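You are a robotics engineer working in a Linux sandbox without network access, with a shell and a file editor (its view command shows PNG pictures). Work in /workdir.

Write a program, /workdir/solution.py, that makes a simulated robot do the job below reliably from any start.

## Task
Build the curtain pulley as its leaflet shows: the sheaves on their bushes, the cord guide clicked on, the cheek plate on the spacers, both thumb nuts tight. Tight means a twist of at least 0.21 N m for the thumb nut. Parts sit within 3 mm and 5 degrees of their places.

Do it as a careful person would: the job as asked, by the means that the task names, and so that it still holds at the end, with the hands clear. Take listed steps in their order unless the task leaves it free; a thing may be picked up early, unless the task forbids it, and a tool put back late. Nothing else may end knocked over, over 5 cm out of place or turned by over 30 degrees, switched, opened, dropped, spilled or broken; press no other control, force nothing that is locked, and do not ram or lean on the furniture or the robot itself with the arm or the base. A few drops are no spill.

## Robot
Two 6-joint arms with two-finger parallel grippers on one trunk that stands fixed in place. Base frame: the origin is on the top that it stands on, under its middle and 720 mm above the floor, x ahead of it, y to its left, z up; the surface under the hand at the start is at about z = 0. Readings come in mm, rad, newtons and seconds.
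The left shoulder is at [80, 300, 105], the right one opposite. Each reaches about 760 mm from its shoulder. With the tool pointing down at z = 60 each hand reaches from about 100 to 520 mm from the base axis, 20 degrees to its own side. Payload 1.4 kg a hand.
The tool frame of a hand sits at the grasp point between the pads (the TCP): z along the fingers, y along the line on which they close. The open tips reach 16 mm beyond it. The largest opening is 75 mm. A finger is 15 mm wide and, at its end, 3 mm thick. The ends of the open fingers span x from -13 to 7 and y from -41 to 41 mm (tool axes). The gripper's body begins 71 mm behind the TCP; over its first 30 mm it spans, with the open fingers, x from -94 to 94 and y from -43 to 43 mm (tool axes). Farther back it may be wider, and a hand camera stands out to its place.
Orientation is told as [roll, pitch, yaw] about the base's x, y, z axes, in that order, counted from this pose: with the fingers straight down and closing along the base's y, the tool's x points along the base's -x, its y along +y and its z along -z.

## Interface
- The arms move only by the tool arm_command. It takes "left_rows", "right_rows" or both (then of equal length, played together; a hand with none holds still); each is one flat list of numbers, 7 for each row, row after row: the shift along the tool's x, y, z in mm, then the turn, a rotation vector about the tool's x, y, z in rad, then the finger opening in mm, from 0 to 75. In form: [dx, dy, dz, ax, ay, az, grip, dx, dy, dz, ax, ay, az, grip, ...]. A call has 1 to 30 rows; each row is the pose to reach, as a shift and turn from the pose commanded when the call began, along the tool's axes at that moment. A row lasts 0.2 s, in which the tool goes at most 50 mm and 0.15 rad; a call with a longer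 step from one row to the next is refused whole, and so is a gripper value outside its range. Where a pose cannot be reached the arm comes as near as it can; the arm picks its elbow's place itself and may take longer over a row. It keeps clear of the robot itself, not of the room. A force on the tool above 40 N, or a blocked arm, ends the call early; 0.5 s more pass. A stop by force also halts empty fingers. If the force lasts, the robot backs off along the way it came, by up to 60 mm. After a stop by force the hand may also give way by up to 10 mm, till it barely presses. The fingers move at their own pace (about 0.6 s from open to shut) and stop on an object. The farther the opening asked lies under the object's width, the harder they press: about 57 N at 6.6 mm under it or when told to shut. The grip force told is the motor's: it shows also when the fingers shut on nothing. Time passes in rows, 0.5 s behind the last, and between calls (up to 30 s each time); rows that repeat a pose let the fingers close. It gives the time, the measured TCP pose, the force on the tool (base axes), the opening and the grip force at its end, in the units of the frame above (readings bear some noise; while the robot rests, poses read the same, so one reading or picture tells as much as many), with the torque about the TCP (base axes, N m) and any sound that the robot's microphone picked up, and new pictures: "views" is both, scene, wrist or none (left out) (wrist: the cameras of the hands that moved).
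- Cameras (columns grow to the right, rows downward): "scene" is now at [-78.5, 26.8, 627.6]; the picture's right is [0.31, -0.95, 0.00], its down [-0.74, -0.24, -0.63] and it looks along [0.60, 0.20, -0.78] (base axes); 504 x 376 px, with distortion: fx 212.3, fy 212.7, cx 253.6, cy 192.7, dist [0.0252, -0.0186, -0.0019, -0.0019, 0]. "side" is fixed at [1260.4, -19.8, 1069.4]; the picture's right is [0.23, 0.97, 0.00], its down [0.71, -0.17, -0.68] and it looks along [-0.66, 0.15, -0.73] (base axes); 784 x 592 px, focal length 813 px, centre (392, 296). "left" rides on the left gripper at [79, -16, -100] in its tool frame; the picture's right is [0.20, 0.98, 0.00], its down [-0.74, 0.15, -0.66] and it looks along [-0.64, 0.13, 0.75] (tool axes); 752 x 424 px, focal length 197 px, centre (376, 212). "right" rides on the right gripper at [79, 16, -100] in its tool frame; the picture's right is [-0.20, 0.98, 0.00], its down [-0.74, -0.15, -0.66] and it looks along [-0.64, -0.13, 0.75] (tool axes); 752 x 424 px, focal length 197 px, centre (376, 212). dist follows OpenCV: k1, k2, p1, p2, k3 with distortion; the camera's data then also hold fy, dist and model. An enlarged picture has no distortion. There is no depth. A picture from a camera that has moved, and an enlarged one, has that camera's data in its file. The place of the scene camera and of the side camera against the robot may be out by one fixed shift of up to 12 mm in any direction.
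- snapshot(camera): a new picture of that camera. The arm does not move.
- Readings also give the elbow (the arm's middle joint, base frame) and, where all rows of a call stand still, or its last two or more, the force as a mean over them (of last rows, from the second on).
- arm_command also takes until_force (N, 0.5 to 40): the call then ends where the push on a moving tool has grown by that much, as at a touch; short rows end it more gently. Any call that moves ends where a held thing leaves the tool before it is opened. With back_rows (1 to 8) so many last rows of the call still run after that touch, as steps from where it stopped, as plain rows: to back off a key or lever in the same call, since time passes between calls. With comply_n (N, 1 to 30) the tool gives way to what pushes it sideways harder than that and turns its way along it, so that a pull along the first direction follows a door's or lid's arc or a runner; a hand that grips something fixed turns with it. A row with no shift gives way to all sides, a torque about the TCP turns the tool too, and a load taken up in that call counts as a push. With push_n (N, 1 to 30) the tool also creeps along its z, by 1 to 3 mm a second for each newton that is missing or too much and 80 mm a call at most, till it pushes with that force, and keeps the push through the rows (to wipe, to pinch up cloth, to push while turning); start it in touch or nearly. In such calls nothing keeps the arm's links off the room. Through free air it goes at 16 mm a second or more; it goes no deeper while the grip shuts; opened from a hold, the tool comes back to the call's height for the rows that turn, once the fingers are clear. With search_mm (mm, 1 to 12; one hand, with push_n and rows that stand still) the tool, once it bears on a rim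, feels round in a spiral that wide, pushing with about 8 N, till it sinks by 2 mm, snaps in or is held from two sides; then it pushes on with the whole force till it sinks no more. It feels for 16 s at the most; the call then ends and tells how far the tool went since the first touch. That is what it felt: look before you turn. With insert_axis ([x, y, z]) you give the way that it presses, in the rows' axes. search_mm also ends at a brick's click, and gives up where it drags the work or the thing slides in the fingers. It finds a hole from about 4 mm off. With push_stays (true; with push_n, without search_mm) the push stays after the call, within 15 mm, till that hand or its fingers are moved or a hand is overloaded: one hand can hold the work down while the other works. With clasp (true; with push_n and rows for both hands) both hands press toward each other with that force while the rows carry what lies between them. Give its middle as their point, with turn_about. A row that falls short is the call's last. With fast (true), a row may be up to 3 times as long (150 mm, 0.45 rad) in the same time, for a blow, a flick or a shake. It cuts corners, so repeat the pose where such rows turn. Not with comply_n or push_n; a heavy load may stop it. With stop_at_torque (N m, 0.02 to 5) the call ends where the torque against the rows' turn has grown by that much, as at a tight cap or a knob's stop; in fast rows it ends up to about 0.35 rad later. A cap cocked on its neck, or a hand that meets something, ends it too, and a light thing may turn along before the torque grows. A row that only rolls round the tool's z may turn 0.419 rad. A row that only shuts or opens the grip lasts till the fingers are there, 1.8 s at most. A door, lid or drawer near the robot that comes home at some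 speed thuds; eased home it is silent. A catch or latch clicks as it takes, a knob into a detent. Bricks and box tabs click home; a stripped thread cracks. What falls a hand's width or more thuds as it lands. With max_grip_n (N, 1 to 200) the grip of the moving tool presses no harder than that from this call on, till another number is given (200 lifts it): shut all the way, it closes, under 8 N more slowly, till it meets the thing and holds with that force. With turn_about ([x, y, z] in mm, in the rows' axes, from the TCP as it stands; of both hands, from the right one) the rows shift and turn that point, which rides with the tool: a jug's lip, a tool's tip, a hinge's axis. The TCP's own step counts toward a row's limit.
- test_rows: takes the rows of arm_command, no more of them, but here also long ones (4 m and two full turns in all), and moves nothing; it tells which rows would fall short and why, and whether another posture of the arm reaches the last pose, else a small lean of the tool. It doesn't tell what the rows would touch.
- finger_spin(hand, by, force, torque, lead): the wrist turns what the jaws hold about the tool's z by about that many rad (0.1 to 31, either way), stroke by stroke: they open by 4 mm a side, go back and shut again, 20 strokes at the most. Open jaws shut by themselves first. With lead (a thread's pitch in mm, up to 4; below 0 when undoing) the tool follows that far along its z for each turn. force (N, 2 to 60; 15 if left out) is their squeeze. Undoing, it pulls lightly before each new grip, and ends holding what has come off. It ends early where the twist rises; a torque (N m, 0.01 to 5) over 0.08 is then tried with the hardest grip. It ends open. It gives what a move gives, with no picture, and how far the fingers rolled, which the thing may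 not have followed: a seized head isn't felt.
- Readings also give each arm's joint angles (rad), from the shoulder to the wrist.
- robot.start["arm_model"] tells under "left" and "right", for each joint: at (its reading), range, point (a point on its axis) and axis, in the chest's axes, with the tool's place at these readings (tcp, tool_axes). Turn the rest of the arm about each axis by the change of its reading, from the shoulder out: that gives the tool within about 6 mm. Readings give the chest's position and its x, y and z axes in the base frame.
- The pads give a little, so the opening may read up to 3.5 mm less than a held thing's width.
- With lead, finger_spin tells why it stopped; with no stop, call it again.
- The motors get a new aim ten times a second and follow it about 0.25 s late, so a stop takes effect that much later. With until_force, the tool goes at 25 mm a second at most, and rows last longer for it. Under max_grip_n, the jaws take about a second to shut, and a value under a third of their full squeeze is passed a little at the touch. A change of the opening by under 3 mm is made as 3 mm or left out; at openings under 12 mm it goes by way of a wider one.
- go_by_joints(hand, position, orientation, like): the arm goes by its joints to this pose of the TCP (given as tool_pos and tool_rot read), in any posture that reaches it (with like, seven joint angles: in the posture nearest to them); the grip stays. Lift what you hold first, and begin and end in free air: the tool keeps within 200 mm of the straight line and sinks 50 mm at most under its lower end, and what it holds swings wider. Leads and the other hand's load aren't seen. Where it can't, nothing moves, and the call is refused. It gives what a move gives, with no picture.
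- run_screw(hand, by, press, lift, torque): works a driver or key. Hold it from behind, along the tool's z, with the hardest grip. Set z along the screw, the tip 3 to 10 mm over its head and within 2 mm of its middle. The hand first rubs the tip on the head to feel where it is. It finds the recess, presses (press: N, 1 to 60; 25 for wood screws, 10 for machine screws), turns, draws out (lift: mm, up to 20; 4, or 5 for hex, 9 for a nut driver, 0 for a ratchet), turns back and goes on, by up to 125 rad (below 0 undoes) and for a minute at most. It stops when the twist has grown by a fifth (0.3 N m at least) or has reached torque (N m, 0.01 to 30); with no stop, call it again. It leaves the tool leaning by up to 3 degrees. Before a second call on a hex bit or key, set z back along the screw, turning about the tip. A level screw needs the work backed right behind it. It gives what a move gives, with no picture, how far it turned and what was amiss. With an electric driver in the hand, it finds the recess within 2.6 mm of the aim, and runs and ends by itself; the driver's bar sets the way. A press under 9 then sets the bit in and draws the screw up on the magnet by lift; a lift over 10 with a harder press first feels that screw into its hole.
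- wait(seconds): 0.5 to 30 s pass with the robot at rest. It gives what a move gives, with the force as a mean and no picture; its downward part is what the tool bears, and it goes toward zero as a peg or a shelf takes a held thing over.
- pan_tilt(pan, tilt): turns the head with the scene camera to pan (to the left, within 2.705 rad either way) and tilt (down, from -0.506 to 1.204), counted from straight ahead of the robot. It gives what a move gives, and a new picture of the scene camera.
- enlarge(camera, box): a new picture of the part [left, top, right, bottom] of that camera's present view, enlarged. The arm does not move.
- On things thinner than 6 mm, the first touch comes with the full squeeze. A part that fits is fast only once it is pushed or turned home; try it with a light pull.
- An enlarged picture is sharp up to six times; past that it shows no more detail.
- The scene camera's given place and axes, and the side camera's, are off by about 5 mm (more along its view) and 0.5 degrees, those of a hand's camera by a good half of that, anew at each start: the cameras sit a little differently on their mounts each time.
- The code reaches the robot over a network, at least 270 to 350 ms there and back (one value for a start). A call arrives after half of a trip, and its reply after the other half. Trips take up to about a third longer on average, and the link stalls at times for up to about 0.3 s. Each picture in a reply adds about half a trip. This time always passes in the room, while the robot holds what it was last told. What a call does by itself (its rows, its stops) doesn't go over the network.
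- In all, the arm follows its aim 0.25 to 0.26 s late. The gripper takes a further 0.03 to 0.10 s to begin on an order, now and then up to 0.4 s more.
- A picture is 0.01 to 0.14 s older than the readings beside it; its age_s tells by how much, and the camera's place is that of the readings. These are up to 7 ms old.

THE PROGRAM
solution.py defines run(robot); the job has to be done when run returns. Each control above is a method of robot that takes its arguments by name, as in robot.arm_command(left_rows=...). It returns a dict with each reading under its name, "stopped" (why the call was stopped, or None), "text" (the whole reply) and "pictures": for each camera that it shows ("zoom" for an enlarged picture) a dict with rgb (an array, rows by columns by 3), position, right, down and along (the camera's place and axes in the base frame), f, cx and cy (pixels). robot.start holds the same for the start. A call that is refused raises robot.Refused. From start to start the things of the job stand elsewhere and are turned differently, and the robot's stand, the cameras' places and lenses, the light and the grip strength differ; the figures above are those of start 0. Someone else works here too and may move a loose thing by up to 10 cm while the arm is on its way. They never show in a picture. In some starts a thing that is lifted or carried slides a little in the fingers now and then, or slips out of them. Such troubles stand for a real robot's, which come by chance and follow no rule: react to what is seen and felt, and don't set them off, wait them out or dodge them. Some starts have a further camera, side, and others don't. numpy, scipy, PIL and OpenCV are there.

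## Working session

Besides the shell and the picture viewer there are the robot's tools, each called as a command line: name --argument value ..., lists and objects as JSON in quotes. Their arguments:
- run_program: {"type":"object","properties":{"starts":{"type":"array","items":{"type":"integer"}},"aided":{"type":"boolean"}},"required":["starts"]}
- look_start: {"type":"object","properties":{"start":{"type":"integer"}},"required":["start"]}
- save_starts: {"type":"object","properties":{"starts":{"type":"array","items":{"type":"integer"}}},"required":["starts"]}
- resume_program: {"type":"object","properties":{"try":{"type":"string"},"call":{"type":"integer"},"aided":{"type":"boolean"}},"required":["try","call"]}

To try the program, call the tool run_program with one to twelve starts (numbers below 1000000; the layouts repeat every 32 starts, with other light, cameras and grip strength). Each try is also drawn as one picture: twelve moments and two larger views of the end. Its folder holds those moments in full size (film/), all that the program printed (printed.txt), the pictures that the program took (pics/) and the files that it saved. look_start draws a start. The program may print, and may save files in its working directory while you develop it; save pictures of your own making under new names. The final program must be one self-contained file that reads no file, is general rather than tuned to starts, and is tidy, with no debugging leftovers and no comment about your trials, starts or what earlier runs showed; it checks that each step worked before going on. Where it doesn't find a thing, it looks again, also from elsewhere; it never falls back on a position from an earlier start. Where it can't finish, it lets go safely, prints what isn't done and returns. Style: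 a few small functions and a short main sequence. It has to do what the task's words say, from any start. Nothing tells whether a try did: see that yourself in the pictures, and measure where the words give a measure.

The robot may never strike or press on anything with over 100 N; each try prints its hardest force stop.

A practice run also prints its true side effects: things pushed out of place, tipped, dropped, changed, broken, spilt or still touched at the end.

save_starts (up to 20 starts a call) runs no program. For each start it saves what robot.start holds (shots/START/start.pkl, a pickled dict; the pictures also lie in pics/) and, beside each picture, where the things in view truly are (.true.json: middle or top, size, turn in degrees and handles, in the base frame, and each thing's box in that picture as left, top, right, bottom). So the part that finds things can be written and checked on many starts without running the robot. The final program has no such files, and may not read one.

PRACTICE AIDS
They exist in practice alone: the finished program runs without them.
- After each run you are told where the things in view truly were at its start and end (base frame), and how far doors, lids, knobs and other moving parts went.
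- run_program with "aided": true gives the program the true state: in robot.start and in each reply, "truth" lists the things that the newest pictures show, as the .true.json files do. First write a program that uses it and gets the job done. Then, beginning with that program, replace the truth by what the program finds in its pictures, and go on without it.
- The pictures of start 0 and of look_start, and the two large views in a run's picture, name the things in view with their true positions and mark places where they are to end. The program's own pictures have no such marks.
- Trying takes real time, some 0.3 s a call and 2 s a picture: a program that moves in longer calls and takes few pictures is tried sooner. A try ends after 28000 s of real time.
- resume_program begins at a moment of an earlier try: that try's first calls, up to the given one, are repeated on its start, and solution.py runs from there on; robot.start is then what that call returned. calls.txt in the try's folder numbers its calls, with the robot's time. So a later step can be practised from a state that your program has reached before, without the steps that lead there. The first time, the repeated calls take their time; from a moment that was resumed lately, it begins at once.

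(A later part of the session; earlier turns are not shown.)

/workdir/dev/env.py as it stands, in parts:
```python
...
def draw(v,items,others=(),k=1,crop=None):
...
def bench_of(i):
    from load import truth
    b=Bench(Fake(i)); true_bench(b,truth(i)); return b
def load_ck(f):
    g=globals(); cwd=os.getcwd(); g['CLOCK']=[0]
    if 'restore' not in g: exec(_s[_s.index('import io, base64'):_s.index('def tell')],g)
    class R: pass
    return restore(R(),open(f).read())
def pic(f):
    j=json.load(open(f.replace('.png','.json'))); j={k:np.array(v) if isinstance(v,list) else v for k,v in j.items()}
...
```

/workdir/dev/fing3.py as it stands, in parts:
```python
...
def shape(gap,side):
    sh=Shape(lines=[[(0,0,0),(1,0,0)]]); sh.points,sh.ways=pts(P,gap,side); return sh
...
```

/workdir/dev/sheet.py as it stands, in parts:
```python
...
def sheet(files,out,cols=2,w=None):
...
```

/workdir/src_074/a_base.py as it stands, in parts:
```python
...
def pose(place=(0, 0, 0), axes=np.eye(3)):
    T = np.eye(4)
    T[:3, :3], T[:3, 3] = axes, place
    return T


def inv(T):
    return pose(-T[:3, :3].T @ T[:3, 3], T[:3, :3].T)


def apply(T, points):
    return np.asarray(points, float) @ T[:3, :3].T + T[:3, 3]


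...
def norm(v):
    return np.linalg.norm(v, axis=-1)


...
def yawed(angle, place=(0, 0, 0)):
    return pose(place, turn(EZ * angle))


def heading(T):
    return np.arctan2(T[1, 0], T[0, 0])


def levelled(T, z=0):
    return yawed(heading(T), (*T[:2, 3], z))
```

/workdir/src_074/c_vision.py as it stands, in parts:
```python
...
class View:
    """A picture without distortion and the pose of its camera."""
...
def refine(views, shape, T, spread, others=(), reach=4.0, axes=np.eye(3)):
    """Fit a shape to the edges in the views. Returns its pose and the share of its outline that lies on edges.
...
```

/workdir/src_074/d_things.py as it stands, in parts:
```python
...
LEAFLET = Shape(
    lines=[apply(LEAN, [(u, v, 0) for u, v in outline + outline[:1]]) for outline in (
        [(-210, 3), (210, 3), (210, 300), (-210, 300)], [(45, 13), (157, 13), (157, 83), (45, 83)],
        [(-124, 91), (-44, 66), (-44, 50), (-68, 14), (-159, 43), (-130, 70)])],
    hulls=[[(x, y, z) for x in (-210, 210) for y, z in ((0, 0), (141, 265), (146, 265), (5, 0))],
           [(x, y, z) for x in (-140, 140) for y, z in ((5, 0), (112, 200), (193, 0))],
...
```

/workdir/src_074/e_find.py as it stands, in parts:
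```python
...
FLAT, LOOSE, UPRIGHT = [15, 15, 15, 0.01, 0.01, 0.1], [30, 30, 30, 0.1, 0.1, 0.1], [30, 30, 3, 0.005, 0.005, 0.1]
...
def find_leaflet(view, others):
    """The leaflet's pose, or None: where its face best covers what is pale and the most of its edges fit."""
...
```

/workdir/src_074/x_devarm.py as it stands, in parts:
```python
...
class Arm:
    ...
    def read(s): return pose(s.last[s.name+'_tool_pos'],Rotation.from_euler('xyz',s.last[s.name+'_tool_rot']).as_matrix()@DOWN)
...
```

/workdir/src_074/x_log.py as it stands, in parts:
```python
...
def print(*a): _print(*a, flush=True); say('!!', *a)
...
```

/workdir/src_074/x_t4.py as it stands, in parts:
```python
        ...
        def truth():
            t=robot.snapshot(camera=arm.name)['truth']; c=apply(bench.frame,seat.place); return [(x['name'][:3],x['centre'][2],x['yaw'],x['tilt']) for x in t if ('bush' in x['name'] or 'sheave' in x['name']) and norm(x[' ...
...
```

run_program --starts '[547,553,550,556,557,559,561,562,563,564,565,566]'

```text
start 547: the program ran to its end; ended at 1948 s after 1090 calls; force stops 0; side effects: none; picture: runs/074_start547/film.png
truly, at the start (base frame, mm): bronze bush middle [616.0, 40.0, 12.0], turned -144.0 degrees; red sheave wheel middle [304.0, -21.0, 9.0], turned -173.0 degrees; spacer sleeve middle [351.0, 62.0, 12.0], turned 28.0 degrees; bronze bush middle [281.0, 81.0, 12.0], turned -118.0 degrees; white sheave wheel middle [410.0, 95.0, 9.0], turned 88.0 degrees; spacer sleeve middle [749.0, -262.0, 12.0], turned 76.0 degrees; cheek plate middle [721.0, -57.0, 19.0], turned -175.0 degrees; thumb nut middle [488.0, -198.0, 9.0], turned 17.0 degrees; thumb nut middle [233.0, -76.0, 9.0], turned 89.0 degrees; cord guide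 middle [182.0, -142.0, 9.0], turned 171.0 degrees; curtain pulley leaflet middle [455.0, -349.0, 133.0], turned -176.0 degrees; pulley frame middle [470.0, -59.0, 29.0], turned -180.0 degrees; batten rest middle [721.0, -57.0, 8.0], turned -175.0 degrees
truly, at the end (base frame, mm): bronze bush middle [429.0, -60.0, 20.0], turned 168.0 degrees; red sheave wheel middle [512.0, -59.0, 21.0], turned 169.0 degrees; spacer sleeve middle [562.0, -60.0, 20.0], turned -2.0 degrees; bronze bush middle [511.0, -60.0, 20.0], turned -167.0 degrees; white sheave wheel middle [430.0, -61.0, 21.0], turned 72.0 degrees; spacer sleeve middle [378.0, -60.0, 20.0], turned 90.0 degrees; cheek plate middle [471.0, -60.0, 35.0], turned 180.0 degrees; thumb nut middle [562.0, -60.0, 47.0], turned 18.0 degrees; thumb nut middle [378.0, -60.0, 47.0], turned 42.0 degrees; cord guide middle [470.0, -7.0, 19.0], turned 180.0 degrees
The thumb nut is tight at 0.44 N m.
The thumb nut is tight at 0.44 N m.
The pulley is built.

start 553: the program ran to its end; ended at 2142 s after 1119 calls; force stops 0; side effects: none; picture: runs/074_start553/film.png
truly, at the start (base frame, mm): bronze bush middle [293.0, -10.0, 12.0], turned -24.0 degrees; red sheave wheel middle [95.0, 62.0, 9.0], turned 63.0 degrees; spacer sleeve middle [438.0, 406.0, 12.0], turned -173.0 degrees; bronze bush middle [203.0, 278.0, 12.0], turned 45.0 degrees; white sheave wheel middle [306.0, 368.0, 9.0], turned -144.0 degrees; spacer sleeve middle [744.0, 159.0, 12.0], turned -18.0 degrees; cheek plate middle [612.0, 303.0, 19.0], turned -113.0 degrees; thumb nut middle [470.0, 81.0, 9.0], turned -149.0 degrees; thumb nut middle [111.0, 180.0, 9.0], turned 122.0 degrees; cord guide middle [246.0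, 195.0, 9.0], turned -147.0 degrees; pulley frame middle [374.0, 149.0, 29.0], turned -135.0 degrees; batten rest middle [612.0, 303.0, 8.0], turned -113.0 degrees; curtain pulley leaflet middle [597.0, -42.0, 133.0], turned -134.0 degrees; pinspot leaflet middle [832.0, -309.0, 133.0], turned 45.0 degrees
truly, at the end (base frame, mm): bronze bush middle [403.0, 177.0, 20.0], turned 6.0 degrees; red sheave wheel middle [403.0, 177.0, 21.0], turned -165.0 degrees; spacer sleeve middle [440.0, 213.0, 20.0], turned -163.0 degrees; bronze bush middle [345.0, 120.0, 20.0], turned 44.0 degrees; white sheave wheel middle [345.0, 119.0, 20.0], turned -144.0 degrees; spacer sleeve middle [310.0, 84.0, 20.0], turned -70.0 degrees; cheek plate middle [375.0, 149.0, 35.0], turned 45.0 degrees; thumb nut middle [440.0, 214.0, 47.0], turned -149.0 degrees; thumb nut middle [310.0, 84.0, 47.0], turned 148.0 degrees; cord guide middle [337.0, 186.0, 19.0], turned -135.0 degrees
The thumb nut is tight at 0.40 N m.
The thumb nut is tight at 0.57 N m.
The pulley is built.

start 550: the program ran to its end; ended at 1670 s after 878 calls; force stops 0; side effects: none; picture: runs/074_start550/film.png
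truly, at the start (base frame, mm): bronze bush middle [26.0, 156.0, 12.0], turned -121.0 degrees; red sheave wheel middle [270.0, -8.0, 9.0], turned 151.0 degrees; spacer sleeve middle [284.0, 302.0, 12.0], turned 61.0 degrees; bronze bush middle [403.0, 84.0, 12.0], turned -127.0 degrees; white sheave wheel middle [461.0, 432.0, 9.0], turned 103.0 degrees; spacer sleeve middle [450.0, 148.0, 12.0], turned -161.0 degrees; cheek plate middle [581.0, 340.0, 19.0], turned -121.0 degrees; thumb nut middle [268.0, 422.0, 9.0], turned -77.0 degrees; thumb nut middle [170.0, -27.0, 9.0], turned 117.0 degrees; cord guide middle [120.0, 143.0, 9.0], turned 2.0 degrees; pulley frame middle [339.0, 185.0, 29.0], turned -135.0 degrees; batten rest middle [581.0, 340.0, 8.0], turned -121.0 degrees; curtain pulley leaflet middle [540.0, 8.0, 133.0], turned -141.0 degrees; pinspot leaflet middle [796.0, -273.0, 133.0], turned 45.0 degrees
truly, at the end (base frame, mm): bronze bush middle [311.0, 155.0, 20.0], turned 121.0 degrees; red sheave wheel middle [368.0, 213.0, 21.0], turned -148.0 degrees; spacer sleeve middle [404.0, 248.0, 20.0], turned 106.0 degrees; bronze bush middle [369.0, 213.0, 20.0], turned -173.0 degrees; white sheave wheel middle [311.0, 155.0, 20.0], turned 75.0 degrees; spacer sleeve middle [274.0, 119.0, 20.0], turned -118.0 degrees; cheek plate middle [339.0, 183.0, 35.0], turned -135.0 degrees; thumb nut middle [404.0, 249.0, 47.0], turned -146.0 degrees; thumb nut middle [274.0, 119.0, 47.0], turned 130.0 degrees; cord guide middle [302.0, 221.0, 19.0], turned 45.0 degrees
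Trouble: the hand does not come to rest at the bush.
Trouble: the hand does not come to rest at the bush.
The thumb nut is tight at 0.57 N m.
The thumb nut is tight at 0.58 N m.
The pulley is built.

start 556: the program ran to its end; ended at 1607 s after 878 calls; force stops 0; side effects: none; picture: runs/074_start556/film.png
truly, at the start (base frame, mm): bronze bush middle [117.0, 227.0, 12.0], turned 64.0 degrees; red sheave wheel middle [60.0, -96.0, 9.0], turned 86.0 degrees; spacer sleeve middle [409.0, 359.0, 12.0], turned 7.0 degrees; bronze bush middle [235.0, 27.0, 12.0], turned -103.0 degrees; white sheave wheel middle [494.0, 529.0, 9.0], turned -129.0 degrees; spacer sleeve middle [253.0, 205.0, 12.0], turned 50.0 degrees; cheek plate middle [650.0, 293.0, 19.0], turned -153.0 degrees; thumb nut middle [454.0, 336.0, 9.0], turned -46.0 degrees; thumb nut middle [319.0, 263.0, 9.0], turned 122.0 degrees; cord guide middle [277.0, -69.0, 9.0], turned -131.0 degrees; pulley frame middle [374.0, 149.0, 29.0], turned -135.0 degrees; batten rest middle [650.0, 293.0, 8.0], turned -153.0 degrees; curtain pulley leaflet middle [527.0, -90.0, 133.0], turned -131.0 degrees
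truly, at the end (base frame, mm): bronze bush middle [346.0, 120.0, 20.0], turned 109.0 degrees; red sheave wheel middle [404.0, 178.0, 20.0], turned 116.0 degrees; spacer sleeve middle [439.0, 214.0, 20.0], turned 22.0 degrees; bronze bush middle [404.0, 178.0, 20.0], turned -103.0 degrees; white sheave wheel middle [346.0, 119.0, 20.0], turned -161.0 degrees; spacer sleeve middle [310.0, 84.0, 20.0], turned -25.0 degrees; cheek plate middle [375.0, 149.0, 35.0], turned -135.0 degrees; thumb nut middle [440.0, 214.0, 47.0], turned -88.0 degrees; thumb nut middle [309.0, 84.0, 47.0], turned 80.0 degrees; cord guide middle [337.0, 186.0, 19.0], turned 45.0 degrees
The thumb nut is tight at 0.44 N m.
The thumb nut is tight at 0.42 N m.
The pulley is built.

start 557: the program ran to its end; ended at 1755 s after 913 calls; force stops 0; side effects: none; picture: runs/074_start557/film.png
truly, at the start (base frame, mm): bronze bush middle [220.0, -1.0, 12.0], turned -74.0 degrees; red sheave wheel middle [40.0, 134.0, 9.0], turned -144.0 degrees; spacer sleeve middle [408.0, 110.0, 12.0], turned -150.0 degrees; bronze bush middle [98.0, -23.0, 12.0], turned -177.0 degrees; white sheave wheel middle [490.0, 475.0, 9.0], turned 83.0 degrees; spacer sleeve middle [368.0, 308.0, 12.0], turned 154.0 degrees; cheek plate middle [523.0, 333.0, 19.0], turned -123.0 degrees; thumb nut middle [284.0, 497.0, 9.0], turned 140.0 degrees; thumb nut middle [174.0, -99.0, 9.0], turned 38.0 degrees; cord guide middle [149.0, 239.0, 9.0], turned -99.0 degrees; batten rest middle [523.0, 333.0, 8.0], turned -123.0 degrees; pulley frame middle [303.0, 149.0, 29.0], turned -135.0 degrees; curtain pulley leaflet middle [456.0, -74.0, 133.0], turned -134.0 degrees; pinspot leaflet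 middle [761.0, -309.0, 133.0], turned 45.0 degrees
truly, at the end (base frame, mm): bronze bush middle [333.0, 178.0, 20.0], turned -149.0 degrees; red sheave wheel middle [333.0, 177.0, 20.0], turned -60.0 degrees; spacer sleeve middle [369.0, 214.0, 20.0], turned -46.0 degrees; bronze bush middle [275.0, 120.0, 20.0], turned 19.0 degrees; white sheave wheel middle [275.0, 120.0, 20.0], turned 36.0 degrees; spacer sleeve middle [238.0, 84.0, 20.0], turned 33.0 degrees; cheek plate middle [303.0, 150.0, 35.0], turned -135.0 degrees; thumb nut middle [369.0, 214.0, 47.0], turned 151.0 degrees; thumb nut middle [238.0, 84.0, 47.0], turned 10.0 degrees; cord guide middle [266.0, 187.0, 19.0], turned 45.0 degrees
Trouble: the bush is not seen in the hand.
The thumb nut is tight at 0.45 N m.
The thumb nut is tight at 0.53 N m.
The pulley is built.

start 559: the program ran to its end; ended at 1715 s after 946 calls; force stops 0; side effects: none; picture: runs/074_start559/film.png
truly, at the start (base frame, mm): bronze bush middle [250.0, -131.0, 12.0], turned 80.0 degrees; red sheave wheel middle [546.0, -69.0, 9.0], turned 38.0 degrees; spacer sleeve middle [379.0, 506.0, 12.0], turned 6.0 degrees; bronze bush middle [276.0, -3.0, 12.0], turned -84.0 degrees; white sheave wheel middle [249.0, 403.0, 9.0], turned 141.0 degrees; spacer sleeve middle [199.0, 502.0, 12.0], turned 119.0 degrees; cheek plate middle [456.0, 416.0, 19.0], turned -107.0 degrees; thumb nut middle [471.0, 179.0, 9.0], turned 161.0 degrees; thumb nut middle [196.0, -8.0, 9.0], turned 96.0 degrees; cord guide middle [188.0, 230.0, 9.0], turned -31.0 degrees; pulley frame middle [359.0, 170.0, 29.0], turned -90.0 degrees; batten rest middle [456.0, 416.0, 8.0], turned -107.0 degrees; curtain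 pulley leaflet middle [632.0, 225.0, 133.0], turned -93.0 degrees
truly, at the end (base frame, mm): bronze bush middle [360.0, 129.0, 20.0], turned 125.0 degrees; red sheave wheel middle [360.0, 212.0, 20.0], turned 81.0 degrees; spacer sleeve middle [360.0, 262.0, 20.0], turned 35.0 degrees; bronze bush middle [360.0, 211.0, 20.0], turned -40.0 degrees; white sheave wheel middle [360.0, 130.0, 21.0], turned 46.0 degrees; spacer sleeve middle [360.0, 78.0, 20.0], turned 14.0 degrees; cheek plate middle [359.0, 170.0, 35.0], turned 90.0 degrees; thumb nut middle [360.0, 78.0, 47.0], turned 100.0 degrees; thumb nut middle [360.0, 262.0, 47.0], turned 131.0 degrees; cord guide middle [307.0, 170.0, 19.0], turned -90.0 degrees
The thumb nut is tight at 0.48 N m.
The thumb nut is tight at 0.50 N m.
The pulley is built.

start 561: the program ran to its end; ended at 1731 s after 912 calls; force stops 0; side effects: none; picture: runs/074_start561/film.png
truly, at the start (base frame, mm): bronze bush middle [221.0, 358.0, 12.0], turned 75.0 degrees; red sheave wheel middle [187.0, 59.0, 9.0], turned -58.0 degrees; spacer sleeve middle [444.0, 375.0, 12.0], turned 61.0 degrees; bronze bush middle [353.0, -88.0, 12.0], turned -77.0 degrees; white sheave wheel middle [327.0, 374.0, 9.0], turned 151.0 degrees; spacer sleeve middle [332.0, 499.0, 12.0], turned 15.0 degrees; cheek plate middle [583.0, 276.0, 19.0], turned -147.0 degrees; thumb nut middle [493.0, 338.0, 9.0], turned -2.0 degrees; thumb nut middle [261.0, 26.0, 9.0], turned -165.0 degrees; cord guide middle [177.0, -121.0, 9.0], turned 20.0 degrees; pulley frame middle [339.0, 185.0, 29.0], turned -135.0 degrees; batten rest middle [583.0, 276.0, 8.0], turned -147.0 degrees; curtain pulley leaflet middle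 [602.0, 55.0, 133.0], turned -133.0 degrees; pinspot leaflet middle [796.0, -273.0, 133.0], turned 45.0 degrees
truly, at the end (base frame, mm): bronze bush middle [368.0, 213.0, 20.0], turned 15.0 degrees; red sheave wheel middle [367.0, 213.0, 20.0], turned 18.0 degrees; spacer sleeve middle [274.0, 119.0, 20.0], turned -75.0 degrees; bronze bush middle [310.0, 156.0, 20.0], turned 14.0 degrees; white sheave wheel middle [310.0, 156.0, 20.0], turned 11.0 degrees; spacer sleeve middle [405.0, 249.0, 20.0], turned -1.0 degrees; cheek plate middle [339.0, 184.0, 35.0], turned -135.0 degrees; thumb nut middle [274.0, 120.0, 47.0], turned -123.0 degrees; thumb nut middle [404.0, 249.0, 47.0], turned -122.0 degrees; cord guide middle [302.0, 222.0, 19.0], turned 45.0 degrees
Trouble: the left arm was stopped: stopped in row 5 (left hand): the held thing left the tool; the commanded pose is now the measured one.
Trouble: the white sheave is not seen in the hand.
The thumb nut is tight at 0.43 N m.
The thumb nut is tight at 0.45 N m.
The pulley is built.

start 562: the program ran to its end; ended at 1510 s after 828 calls; force stops 0; side effects: none; picture: runs/074_start562/film.png
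truly, at the start (base frame, mm): bronze bush middle [440.0, -273.0, 12.0], turned 133.0 degrees; red sheave wheel middle [181.0, -176.0, 9.0], turned 53.0 degrees; spacer sleeve middle [351.0, 320.0, 12.0], turned -78.0 degrees; bronze bush middle [324.0, -290.0, 12.0], turned -38.0 degrees; white sheave wheel middle [296.0, 150.0, 9.0], turned -167.0 degrees; spacer sleeve middle [126.0, 166.0, 12.0], turned 45.0 degrees; cheek plate middle [393.0, 173.0, 19.0], turned -97.0 degrees; thumb nut middle [190.0, 246.0, 9.0], turned 27.0 degrees; thumb nut middle [244.0, -420.0, 9.0], turned 32.0 degrees; cord guide middle [186.0, -273.0, 9.0], turned 149.0 degrees; batten rest middle [393.0, 173.0, 8.0], turned -97.0 degrees; pulley frame middle [309.0, -80.0, 29.0], turned -90.0 degrees; curtain pulley leaflet middle [563.0, -5.0, 133.0], turned -87.0 degrees
truly, at the end (base frame, mm): bronze bush middle [310.0, -122.0, 20.0], turned -168.0 degrees; red sheave wheel middle [309.0, -40.0, 20.0], turned 98.0 degrees; spacer sleeve middle [310.0, 12.0, 20.0], turned -153.0 degrees; bronze bush middle [309.0, -40.0, 20.0], turned -12.0 degrees; white sheave wheel middle [310.0, -122.0, 20.0], turned 165.0 degrees; spacer sleeve middle [310.0, -172.0, 20.0], turned 1.0 degrees; cheek plate middle [309.0, -81.0, 35.0], turned -90.0 degrees; thumb nut middle [310.0, -172.0, 47.0], turned -34.0 degrees; thumb nut middle [309.0, 12.0, 47.0], turned 111.0 degrees; cord guide middle [257.0, -80.0, 19.0], turned -90.0 degrees
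The thumb nut is tight at 0.40 N m.
The thumb nut is tight at 0.40 N m.
The pulley is built.

start 563: the program ran to its end; ended at 1535 s after 826 calls; force stops 0; side effects: none; picture: runs/074_start563/film.png
truly, at the start (base frame, mm): bronze bush middle [185.0, -50.0, 12.0], turned -153.0 degrees; red sheave wheel middle [245.0, -199.0, 9.0], turned 21.0 degrees; spacer sleeve middle [460.0, -101.0, 12.0], turned 111.0 degrees; bronze bush middle [310.0, -293.0, 12.0], turned -58.0 degrees; white sheave wheel middle [298.0, 242.0, 9.0], turned 56.0 degrees; spacer sleeve middle [346.0, 371.0, 12.0], turned -30.0 degrees; cheek plate middle [499.0, 238.0, 19.0], turned -80.0 degrees; thumb nut middle [188.0, 63.0, 9.0], turned 74.0 degrees; thumb nut middle [558.0, -328.0, 9.0], turned 56.0 degrees; cord guide middle [419.0, -272.0, 9.0], turned 48.0 degrees; batten rest middle [499.0, 238.0, 8.0], turned -80.0 degrees; pulley frame middle [359.0, -30.0, 29.0], turned -90.0 degrees; curtain pulley leaflet middle [663.0, 8.0, 133.0], turned -90.0 degrees
truly, at the end (base frame, mm): bronze bush middle [360.0, 11.0, 20.0], turned -119.0 degrees; red sheave wheel middle [359.0, 10.0, 20.0], turned 34.0 degrees; spacer sleeve middle [361.0, -122.0, 20.0], turned -159.0 degrees; bronze bush middle [360.0, -71.0, 20.0], turned -12.0 degrees; white sheave wheel middle [360.0, -72.0, 20.0], turned 14.0 degrees; spacer sleeve middle [360.0, 62.0, 20.0], turned -135.0 degrees; cheek plate middle [359.0, -31.0, 35.0], turned -90.0 degrees; thumb nut middle [360.0, 62.0, 47.0], turned 77.0 degrees; thumb nut middle [360.0, -122.0, 47.0], turned 72.0 degrees; cord guide middle [307.0, -30.0, 19.0], turned 90.0 degrees
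The thumb nut is tight at 0.41 N m.
The thumb nut is tight at 0.48 N m.
The pulley is built.

start 564: the program ran to its end; ended at 1603 s after 864 calls; force stops 0; side effects: none; picture: runs/074_start564/film.png
truly, at the start (base frame, mm): bronze bush middle [175.0, -107.0, 12.0], turned 91.0 degrees; red sheave wheel middle [216.0, 39.0, 9.0], turned 129.0 degrees; spacer sleeve middle [286.0, 216.0, 12.0], turned 46.0 degrees; bronze bush middle [347.0, -204.0, 12.0], turned 88.0 degrees; white sheave wheel middle [490.0, 15.0, 9.0], turned 115.0 degrees; spacer sleeve middle [491.0, 224.0, 12.0], turned 141.0 degrees; cheek plate middle [373.0, 287.0, 19.0], turned -74.0 degrees; thumb nut middle [278.0, 142.0, 9.0], turned -122.0 degrees; thumb nut middle [363.0, -303.0, 9.0], turned 46.0 degrees; cord guide middle [446.0, -230.0, 9.0], turned 94.0 degrees; batten rest middle [373.0, 287.0, 8.0], turned -74.0 degrees; pulley frame middle [359.0, -30.0, 29.0], turned -90.0 degrees; curtain pulley leaflet middle [661.0, -11.0, 133.0], turned -87.0 degrees
truly, at the end (base frame, mm): bronze bush middle [360.0, 11.0, 20.0], turned 77.0 degrees; red sheave wheel middle [360.0, 11.0, 20.0], turned 115.0 degrees; spacer sleeve middle [359.0, -122.0, 20.0], turned -14.0 degrees; white sheave wheel middle [361.0, -71.0, 20.0], turned 83.0 degrees; spacer sleeve middle [360.0, 63.0, 20.0], turned 83.0 degrees; cheek plate middle [359.0, -30.0, 35.0], turned -90.0 degrees; thumb nut middle [360.0, 62.0, 47.0], turned -149.0 degrees; thumb nut middle [360.0, -122.0, 47.0], turned 55.0 degrees; cord guide middle [307.0, -30.0, 19.0], turned 90.0 degrees
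The thumb nut is tight at 0.45 N m.
The thumb nut is tight at 0.53 N m.
The pulley is built.

start 565: the program ran to its end; ended at 1686 s after 871 calls; force stops 0; side effects: none; picture: runs/074_start565/film.png
truly, at the start (base frame, mm): bronze bush middle [104.0, 124.0, 12.0], turned 166.0 degrees; red sheave wheel middle [151.0, -142.0, 9.0], turned -134.0 degrees; spacer sleeve middle [252.0, 406.0, 12.0], turned -37.0 degrees; bronze bush middle [246.0, 191.0, 12.0], turned 71.0 degrees; white sheave wheel middle [463.0, 64.0, 9.0], turned 119.0 degrees; spacer sleeve middle [287.0, 310.0, 12.0], turned 176.0 degrees; cheek plate middle [499.0, 242.0, 19.0], turned -120.0 degrees; thumb nut middle [364.0, 233.0, 9.0], turned -114.0 degrees; thumb nut middle [25.0, -89.0, 9.0], turned -159.0 degrees; cord guide middle [185.0, -264.0, 9.0], turned 75.0 degrees; batten rest middle [499.0, 242.0, 8.0], turned -120.0 degrees; pulley frame middle [303.0, 78.0, 29.0], turned -135.0 degrees; curtain pulley leaflet middle [526.0, -133.0, 133.0], turned -135.0 degrees; pinspot leaflet middle [761.0, -379.0, 133.0], turned 45.0 degrees
truly, at the end (base frame, mm): bronze bush middle [275.0, 49.0, 20.0], turned -178.0 degrees; red sheave wheel middle [333.0, 106.0, 20.0], turned -61.0 degrees; spacer sleeve middle [370.0, 143.0, 20.0], turned -58.0 degrees; bronze bush middle [333.0, 107.0, 20.0], turned 69.0 degrees; white sheave wheel middle [276.0, 49.0, 20.0], turned 132.0 degrees; spacer sleeve middle [239.0, 13.0, 20.0], turned 64.0 degrees; cheek plate middle [304.0, 77.0, 35.0], turned 45.0 degrees; thumb nut middle [369.0, 143.0, 47.0], turned -157.0 degrees; thumb nut middle [239.0, 13.0, 47.0], turned -131.0 degrees; cord guide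 middle [267.0, 115.0, 19.0], turned 44.0 degrees
Trouble: the left arm was stopped: stopped in row 1 (left hand): the held thing left the tool; the commanded pose is now the measured one.
The thumb nut is tight at 0.53 N m.
Trouble: the hand does not come to rest at the thumb nut.
The thumb nut is tight at 0.40 N m.
The pulley is built.

start 566: the program ran to its end; ended at 1656 s after 934 calls; force stops 0; side effects: none; picture: runs/074_start566/film.png
truly, at the start (base frame, mm): bronze bush middle [357.0, 300.0, 12.0], turned 166.0 degrees; red sheave wheel middle [339.0, -169.0, 9.0], turned -13.0 degrees; spacer sleeve middle [466.0, 316.0, 12.0], turned -140.0 degrees; bronze bush middle [215.0, -128.0, 12.0], turned -108.0 degrees; white sheave wheel middle [201.0, 173.0, 9.0], turned 168.0 degrees; spacer sleeve middle [724.0, 272.0, 12.0], turned -79.0 degrees; cheek plate middle [614.0, 345.0, 19.0], turned -121.0 degrees; thumb nut middle [388.0, 441.0, 9.0], turned -56.0 degrees; thumb nut middle [103.0, -108.0, 9.0], turned -155.0 degrees; cord guide middle [140.0, 38.0, 9.0], turned -67.0 degrees; pulley frame middle [374.0, 149.0, 29.0], turned -135.0 degrees; batten rest middle [614.0, 345.0, 8.0], turned -121.0 degrees; curtain pulley leaflet middle [579.0, 4.0, 133.0], turned -136.0 degrees; pinspot leaflet middle [832.0, -309.0, 133.0], turned 45.0 degrees
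truly, at the end (base frame, mm): bronze bush middle [404.0, 178.0, 20.0], turned 136.0 degrees; red sheave wheel middle [405.0, 177.0, 21.0], turned 45.0 degrees; spacer sleeve middle [439.0, 214.0, 20.0], turned -79.0 degrees; bronze bush middle [346.0, 120.0, 20.0], turned -76.0 degrees; white sheave wheel middle [345.0, 120.0, 20.0], turned -163.0 degrees; spacer sleeve middle [310.0, 84.0, 20.0], turned 155.0 degrees; cheek plate middle [375.0, 149.0, 35.0], turned -135.0 degrees; thumb nut middle [440.0, 214.0, 47.0], turned -110.0 degrees; thumb nut middle [310.0, 84.0, 47.0], turned 166.0 degrees; cord guide middle [337.0, 186.0, 19.0], turned 45.0 degrees
The thumb nut is tight at 0.53 N m.
The thumb nut is tight at 0.47 N m.
The pulley is built.
```

```bash
cd /workdir; ls runs/074_start547 runs/074_start547/film; cat runs/074_start547/printed.txt; cat dev/ends.py; python3 dev/ends.py runs/074_start*
```

```text
runs/074_start547:
calls.txt
film
film.png
pics
printed.txt
solution.py

runs/074_start547/film:
00_0s.png
01_48s.png
02_112s.png
03_199s.png
04_325s.png
05_503s.png
06_697s.png
07_893s.png
08_1103s.png
09_1358s.png
10_1586s.png
11_1948s.png
The thumb nut is tight at 0.44 N m.
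The thumb nut is tight at 0.44 N m.
The pulley is built.
# dev/ends.py RUNDIR... : an early and the last moment of each try, side by side (to check the leaflet)
import sys,cv2,numpy as np
T=[]
for d in sys.argv[1:]:
    im=cv2.imread(d+'/film.png'); a=im[0:200,346:614]; b=im[400:600,986:1254]; t=np.hstack([a,b]).copy()
    cv2.putText(t,d.rstrip('/').split('/')[-1],(4,194),0,.55,(0,255,0),2); T.append(cv2.copyMakeBorder(t,2,2,4,4,0))
while len(T)%3: T.append(T[0]*0)
cv2.imwrite('/workdir/dev/s.png',np.vstack([np.hstack(T[i:i+3]) for i in range(0,len(T),3)]))
```

View /workdir/dev/s.png

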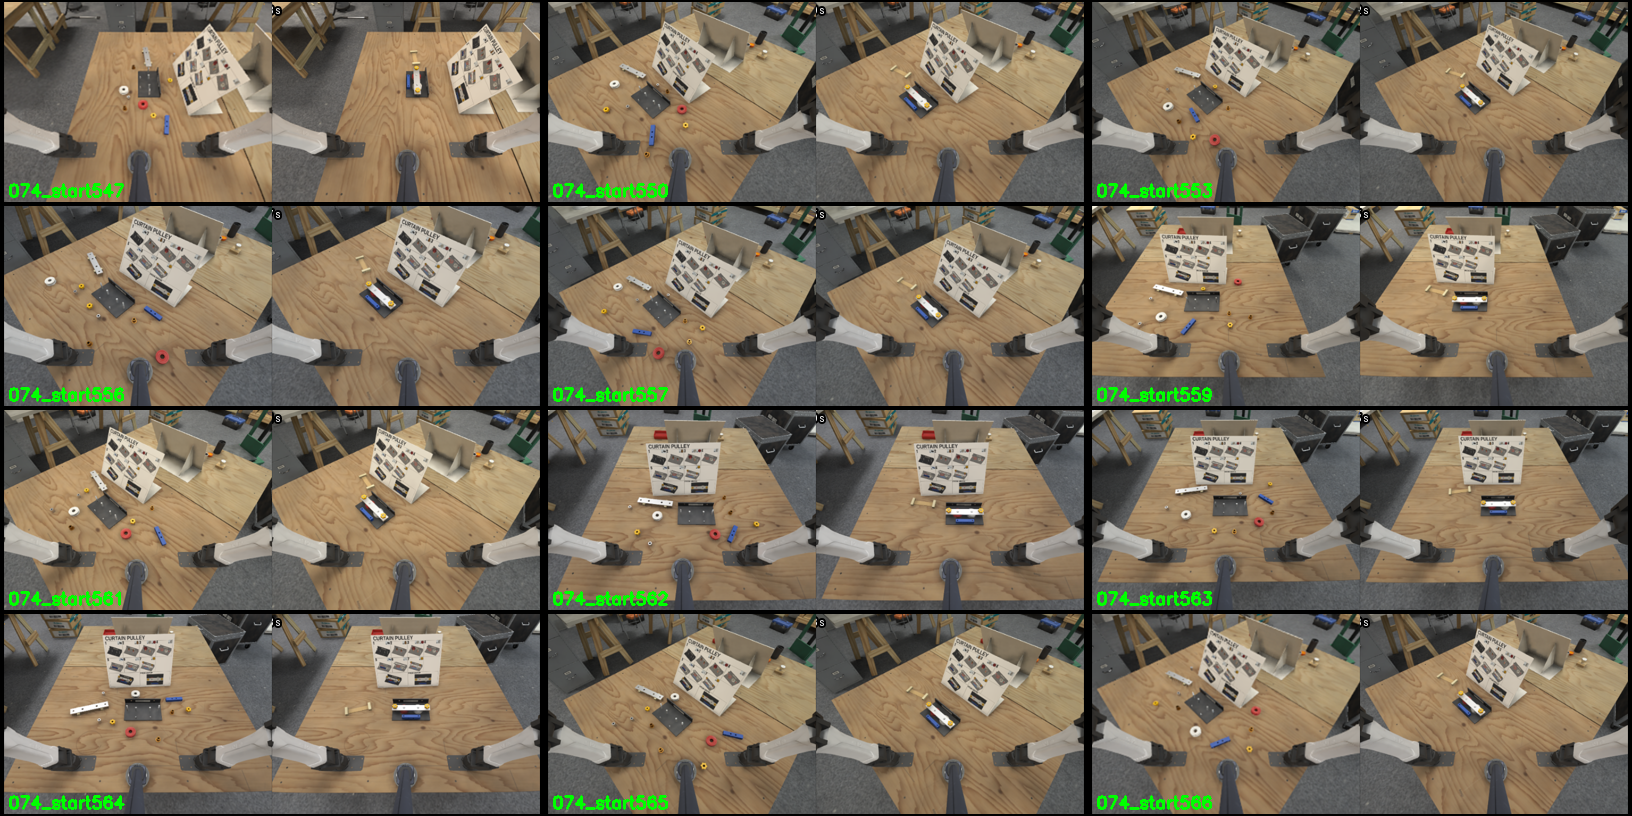

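View /workdir/runs/074_start553/film.png

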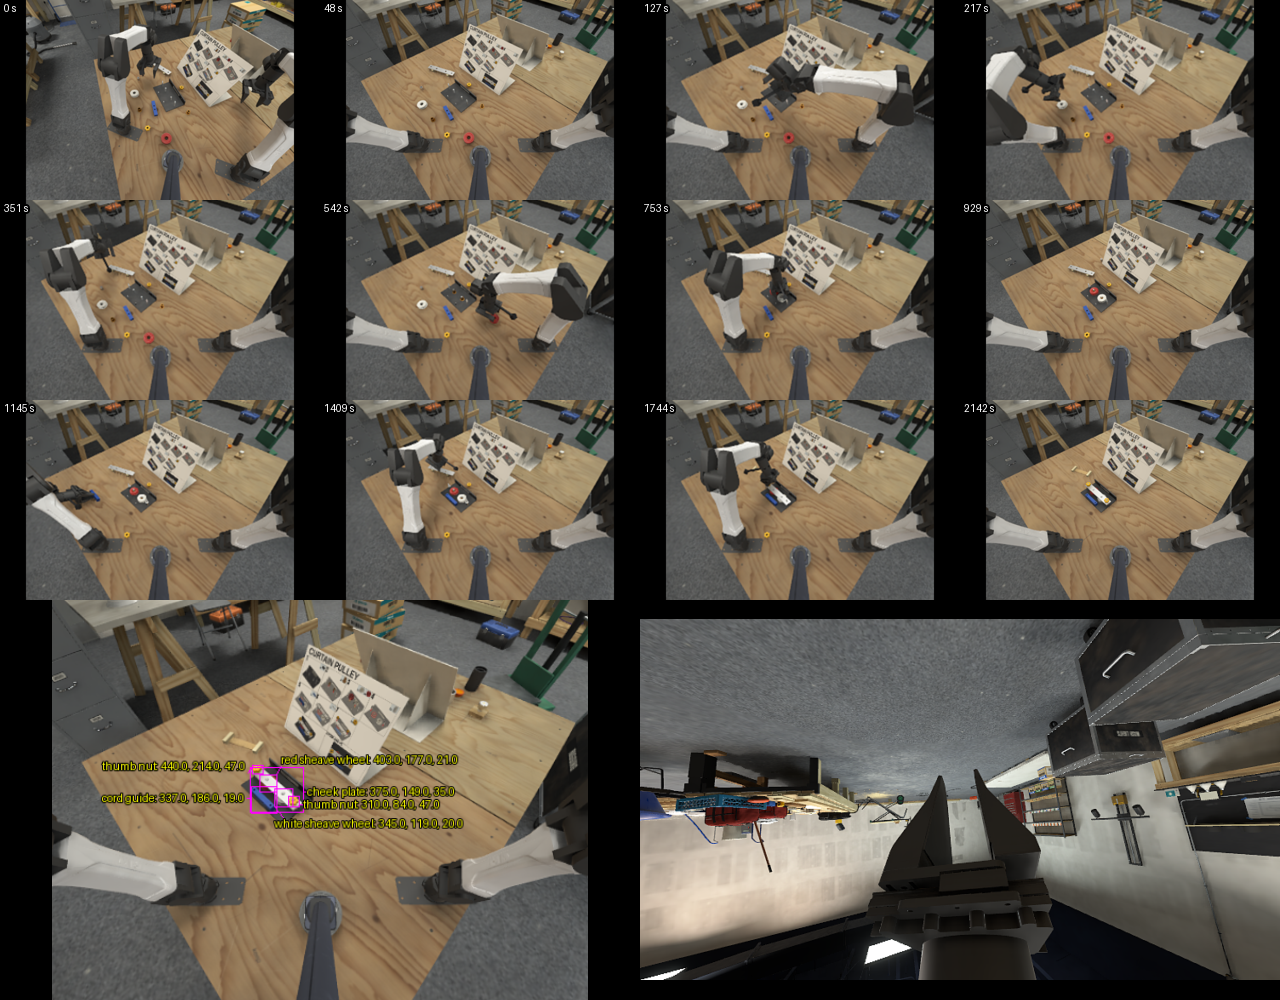

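```bash
cd /workdir/dev; cat > t_moved.py <<'EOF'
from env import *
for R in sys.argv[1:]:
    js=[json.load(open(f)) for f in sorted(glob.glob(R+'/pics/*_scene.json'),key=lambda f:int(f.split('/')[-1].split('_')[0]))]
    j=[j for j in js if abs(j['right'][0])<.05][-1]
    K=np.array([[j['f'],0,j['cx']-.5],[0,j.get('fy',j['f']),j['cy']-.5],[0,0,1]]); N=K.copy(); N[1,1]=N[0,0]; N[:2]*=2; N[:2,2]+=.5
    def view(f):
        im=cv2.imread(f)[:,:,::-1]; im=cv2.resize(im,(504,376)) if im.shape[1]!=504 else im
        m=cv2.initUndistortRectifyMap(K,np.array(j.get('dist',[0]*5),float),None,N,(1008,752),cv2.CV_32FC1)
        return View(dict({k:np.array(j[k]) for k in('position','right','down','along')},rgb=cv2.remap(im,*m,cv2.INTER_CUBIC),f=N[0,0],cx=N[0,2]+.5,cy=N[1,2]+.5))
    F=sorted(glob.glob(R+'/film/*.png')); A,B=view(F[1]),view(F[-1])
    a=find_leaflet(A,[]); b=find_leaflet(B,[])
    if a is None or b is None: print(R[-8:],'not fitted',a is None,b is None); continue
    a=levelled(refine([A],LEAFLET,a,UPRIGHT,[],8)[0]); b=levelled(refine([B],LEAFLET,b,UPRIGHT,[],8)[0])
    m=(0,96.5,0); print(R[-8:],'early middle',apply(a,m)[:2].round(),'moved %.0f mm, turned %.1f deg'%(norm(apply(a,m)-apply(b,m)),np.degrees(heading(inv(a)@b))))
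EOF
(OMP_NUM_THREADS=1 python3 t_moved.py ../runs/074_start5[45]* > /tmp/a.txt 2>&1 & OMP_NUM_THREADS=1 python3 t_moved.py ../runs/074_start56* > /tmp/b.txt 2>&1; wait); cat /tmp/a.txt /tmp/b.txt
```

```text
start547 not fitted True True
start550 not fitted True True
start553 not fitted True True
start556 not fitted True True
start557 not fitted True True
start559 not fitted True True
start561 not fitted True True
start562 not fitted True True
start563 not fitted True True
start564 not fitted True True
start565 not fitted True True
start566 not fitted True True
```

```bash
cd /workdir/dev; python3 - <<'EOF'
s=open('t_moved.py').read()
a=s.index("    a=find_leaflet"); b=s.index("    m=(0,96.5,0)")
s=s[:a]+'''    from load import truth
    t=[t for t in truth(int(R.split('start')[-1])%32) if 'curtain' in t['name']][0]
    T0=yawed(np.radians(t['yaw']),np.array(t['centre'])*(1,1,0))@pose((0,-96.5,0))
    def fit(V,T):
        G=[T@pose((p,96,0))@yawed(w)@pose((-p,-96,0)) for p in(-120,120) for w in np.arange(-.25,.26,.05)]
        T,s=max((refine([V],LEAFLET,g,UPRIGHT,[],12) for g in G),key=lambda f:f[1]); return levelled(T),s
    a,sa=fit(A,T0); b,sb=fit(B,a); print('%.2f %.2f'%(sa,sb),end=' '); OUT.append(draw(B,[(LEAFLET,b)],crop=1.2))
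'''+s[b:]+"sheet(OUT,'s.png',6,260)\n"
s=s.replace("for R in sys","OUT=[]\nfor R in sys")
open('t_moved.py','w').write(s)
EOF
python3 t_moved.py ../runs/074_start*
```

```text
0.34 0.40 start547 early middle [ 448. -326.] moved 21 mm, turned -11.0 deg
0.66 0.66 start550 early middle [545.   4.] moved 2 mm, turned -0.0 deg
0.66 0.65 start553 early middle [590. -42.] moved 26 mm, turned -4.3 deg
0.65 0.66 start556 early middle [532. -89.] moved 0 mm, turned -0.0 deg
0.63 0.63 start557 early middle [463. -84.] moved 0 mm, turned -0.0 deg
0.57 0.57 start559 early middle [631. 224.] moved 0 mm, turned 0.0 deg
0.61 0.63 start561 early middle [603.  52.] moved 13 mm, turned -0.1 deg
0.55 0.57 start562 early middle [551. -13.] moved 7 mm, turned -0.1 deg
0.53 0.53 start563 early middle [655.  -1.] moved 0 mm, turned -0.0 deg
0.54 0.54 start564 early middle [649. -18.] moved 0 mm, turned -0.0 deg
0.65 0.65 start565 early middle [ 525. -135.] moved 0 mm, turned -0.0 deg
0.59 0.65 start566 early middle [593. -10.] moved 8 mm, turned -0.1 deg
```

View /workdir/dev/s.png

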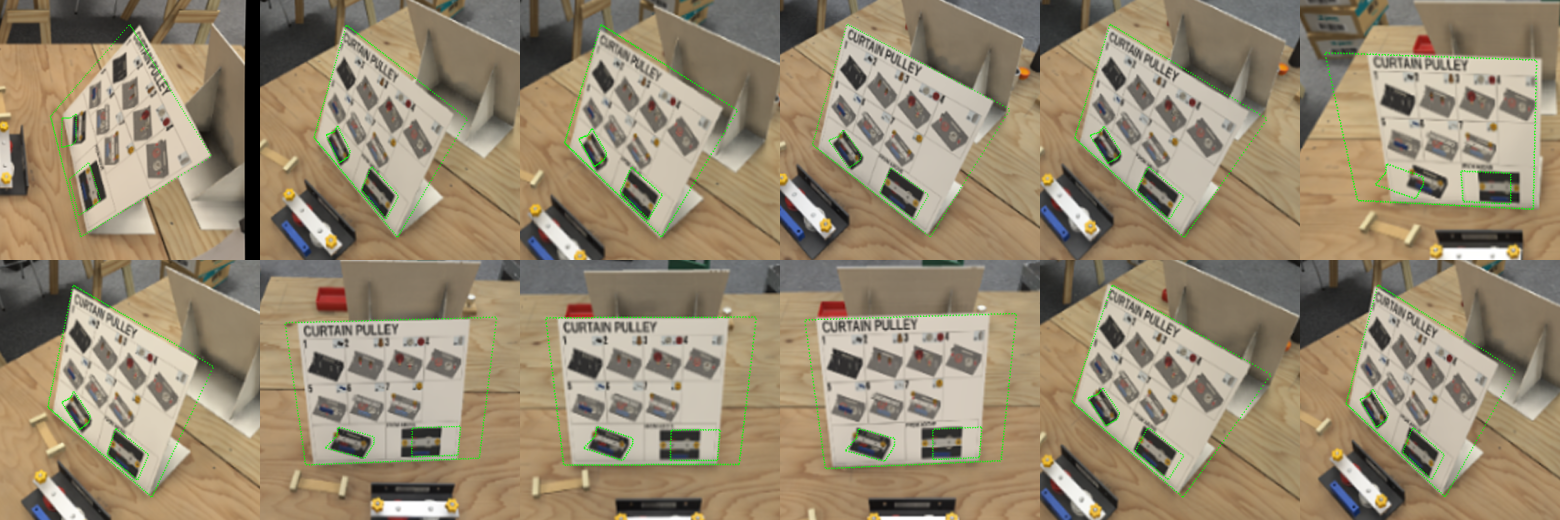

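```bash
cd /workdir/dev; python3 -c "
import cv2,glob,json
f=sorted(glob.glob('../runs/074_start553/film/*.png'))[-1]; print(cv2.imread(f).shape)
for f in sorted(glob.glob('../runs/074_start553/pics/*_scene.json'))[:3]: print(f[-16:],cv2.imread(f[:-4]+'png').shape,open(f).read().replace('\n','').replace('  ','')[:420])"
```

```text
(400, 640, 3)
s/000_scene.json (376, 504, 3) {"position": [-86.2, 28.6, 619.8], "right": [0.3605, -0.9327, 0.0], "down": [-0.7777, -0.3006, -0.5521], "along": [0.5149, 0.1991, -0.8338], "f": 213.4, "cx": 253.6, "cy": 192.7, "fy": 213.8, "dist": [0.0252, -0.0186, -0.0019, -0.0019, 0], "model": "radial", "age_s": 0.041}
s/001_scene.json (376, 504, 3) {"position": [-81.9, 0.1, 618.7], "right": [0.0007, -1.0, 0.0], "down": [-0.8413, -0.0006, -0.5406], "along": [0.5406, 0.0004, -0.8413], "f": 213.4, "cx": 253.6, "cy": 192.7, "fy": 213.8, "dist": [0.0252, -0.0186, -0.0019, -0.0019, 0], "model": "radial", "age_s": 0.033}
s/014_scene.json (376, 504, 3) {"position": [-81.9, 0.1, 618.7], "right": [0.0006, -1.0, 0.0], "down": [-0.8413, -0.0005, -0.5406], "along": [0.5406, 0.0003, -0.8413], "f": 213.4, "cx": 253.6, "cy": 192.7, "fy": 213.8, "dist": [0.0252, -0.0186, -0.0019, -0.0019, 0], "model": "radial", "age_s": 0.027}
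```

```bash
cd /workdir/dev; sed -i 's/im=cv2.resize(im,(504,376)) if im.shape\[1\]!=504 else im/im=cv2.resize(im[:,52:588],(504,376))/' t_moved.py; python3 t_moved.py ../runs/074_start*
```

```text
0.71 0.42 start547 early middle [ 459. -350.] moved 23 mm, turned -8.4 deg
0.75 0.77 start550 early middle [545.  23.] moved 13 mm, turned -0.2 deg
0.81 0.65 start553 early middle [579. -38.] moved 21 mm, turned -6.6 deg
0.71 0.72 start556 early middle [533. -95.] moved 0 mm, turned -0.0 deg
0.77 0.78 start557 early middle [463. -87.] moved 0 mm, turned -0.0 deg
0.79 0.80 start559 early middle [627. 212.] moved 0 mm, turned -0.1 deg
0.77 0.77 start561 early middle [581.  61.] moved 0 mm, turned -0.0 deg
0.74 0.75 start562 early middle [551.  -4.] moved 0 mm, turned 0.0 deg
0.73 0.73 start563 early middle [656.  20.] moved 0 mm, turned 0.0 deg
0.78 0.80 start564 early middle [648.  -2.] moved 0 mm, turned -0.1 deg
0.78 0.80 start565 early middle [ 530. -142.] moved 10 mm, turned -0.5 deg
0.65 0.78 start566 early middle [589.  -1.] moved 11 mm, turned -0.1 deg
```

View /workdir/dev/s.png

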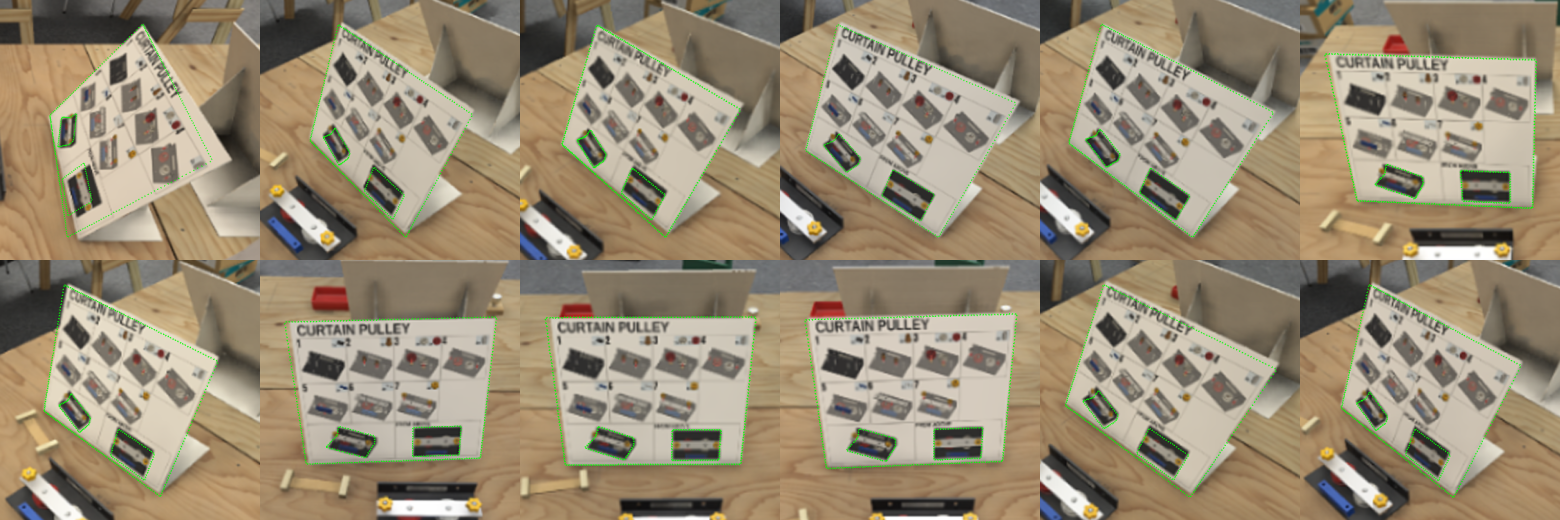

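```bash
cd /workdir/dev; python3 - <<'EOF'
s=open('t_moved.py').read()
s=s.replace("G=[T@pose((p,96,0))@yawed(w)@pose((-p,-96,0)) for p in(-120,120) for w in np.arange(-.25,.26,.05)]",
"G=[T@pose((x,96+y,0))@yawed(w)@pose((0,-96,0)) for x in range(-30,31,15) for y in range(-15,61,15) for w in np.arange(-.25,.26,.05)]")
s=s.replace("OUT.append(draw(B,[(LEAFLET,b)],crop=1.2))","OUT+=[draw(A,[(LEAFLET,a)],crop=1.2),draw(B,[(LEAFLET,b)],crop=1.2)]").replace("6,260","4,380")
open('t_moved2.py','w').write(s)
EOF
python3 t_moved2.py ../runs/074_start547 ../runs/074_start553 ../runs/074_start550 ../runs/074_start566; grep -h "found" ../runs/072_start{387,419,451,483,393,425}/trace.txt | sed 's/.*leaflet/leaflet/; s/MISSING.*//' | uniq | tr '\n' ';'
```

```text
0.71 0.77 start547 early middle [ 459. -350.] moved 34 mm, turned -4.2 deg
0.82 0.78 start553 early middle [579. -38.] moved 24 mm, turned -4.6 deg
0.77 0.77 start550 early middle [533.  20.] moved 0 mm, turned 0.0 deg
0.70 0.79 start566 early middle [577.  -3.] moved 2 mm, turned 0.2 deg
leaflet [ 463.96 -358.89] -176.0 ;leaflet [ 464.59 -389.76] -180.0 ;leaflet [ 464.83 -389.93] -180.0 ;leaflet [ 464.65 -389.82] -180.0 ;1391.4 !! Trouble: no spacer is to be found.;leaflet [ 464.54 -389.77] -180.0 ;leaflet [ 464.64 -389.83] -180.0 ;leaflet [ 464.8  -389.91] -180.0 ;leaflet [ 458.96 -347.91] -176.1 ;leaflet [ 458.52 -347.69] -176.1 ;leaflet [ 461.59 -380.11] 179.9 ;leaflet [ 461.6  -380.11] 179.9 ;leaflet [ 461.63 -380.18] 179.9 ;leaflet [ 461.69 -380.19] 179.9 ;1448.1 !! Trouble: no spacer is to be found.;leaflet [ 461.75 -380.21] 179.9 ;leaflet [ 461.89 -380.4 ] 179.9 ;leaflet [ 465.65 -341.2 ] -176.1 ;leaflet [ 469.13 -371.08] -180.0 ;leaflet [ 449.78 -346.55] -176.2 ;leaflet [ 454.47 -378.94] 179.7 ;leaflet [602.32 -39.44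] -134.5 ;leaflet [619.41 -56.66] -138.9 ;leaflet [619.49 -56.68] -138.9 ;leaflet [590.43 -49.13] -134.1 ; 787.6 !! Trouble: no spacer is to be found.;leaflet [590.35 -49.14] -134.1 ;leaflet [609.98 -66.74] -138.6 ;
```

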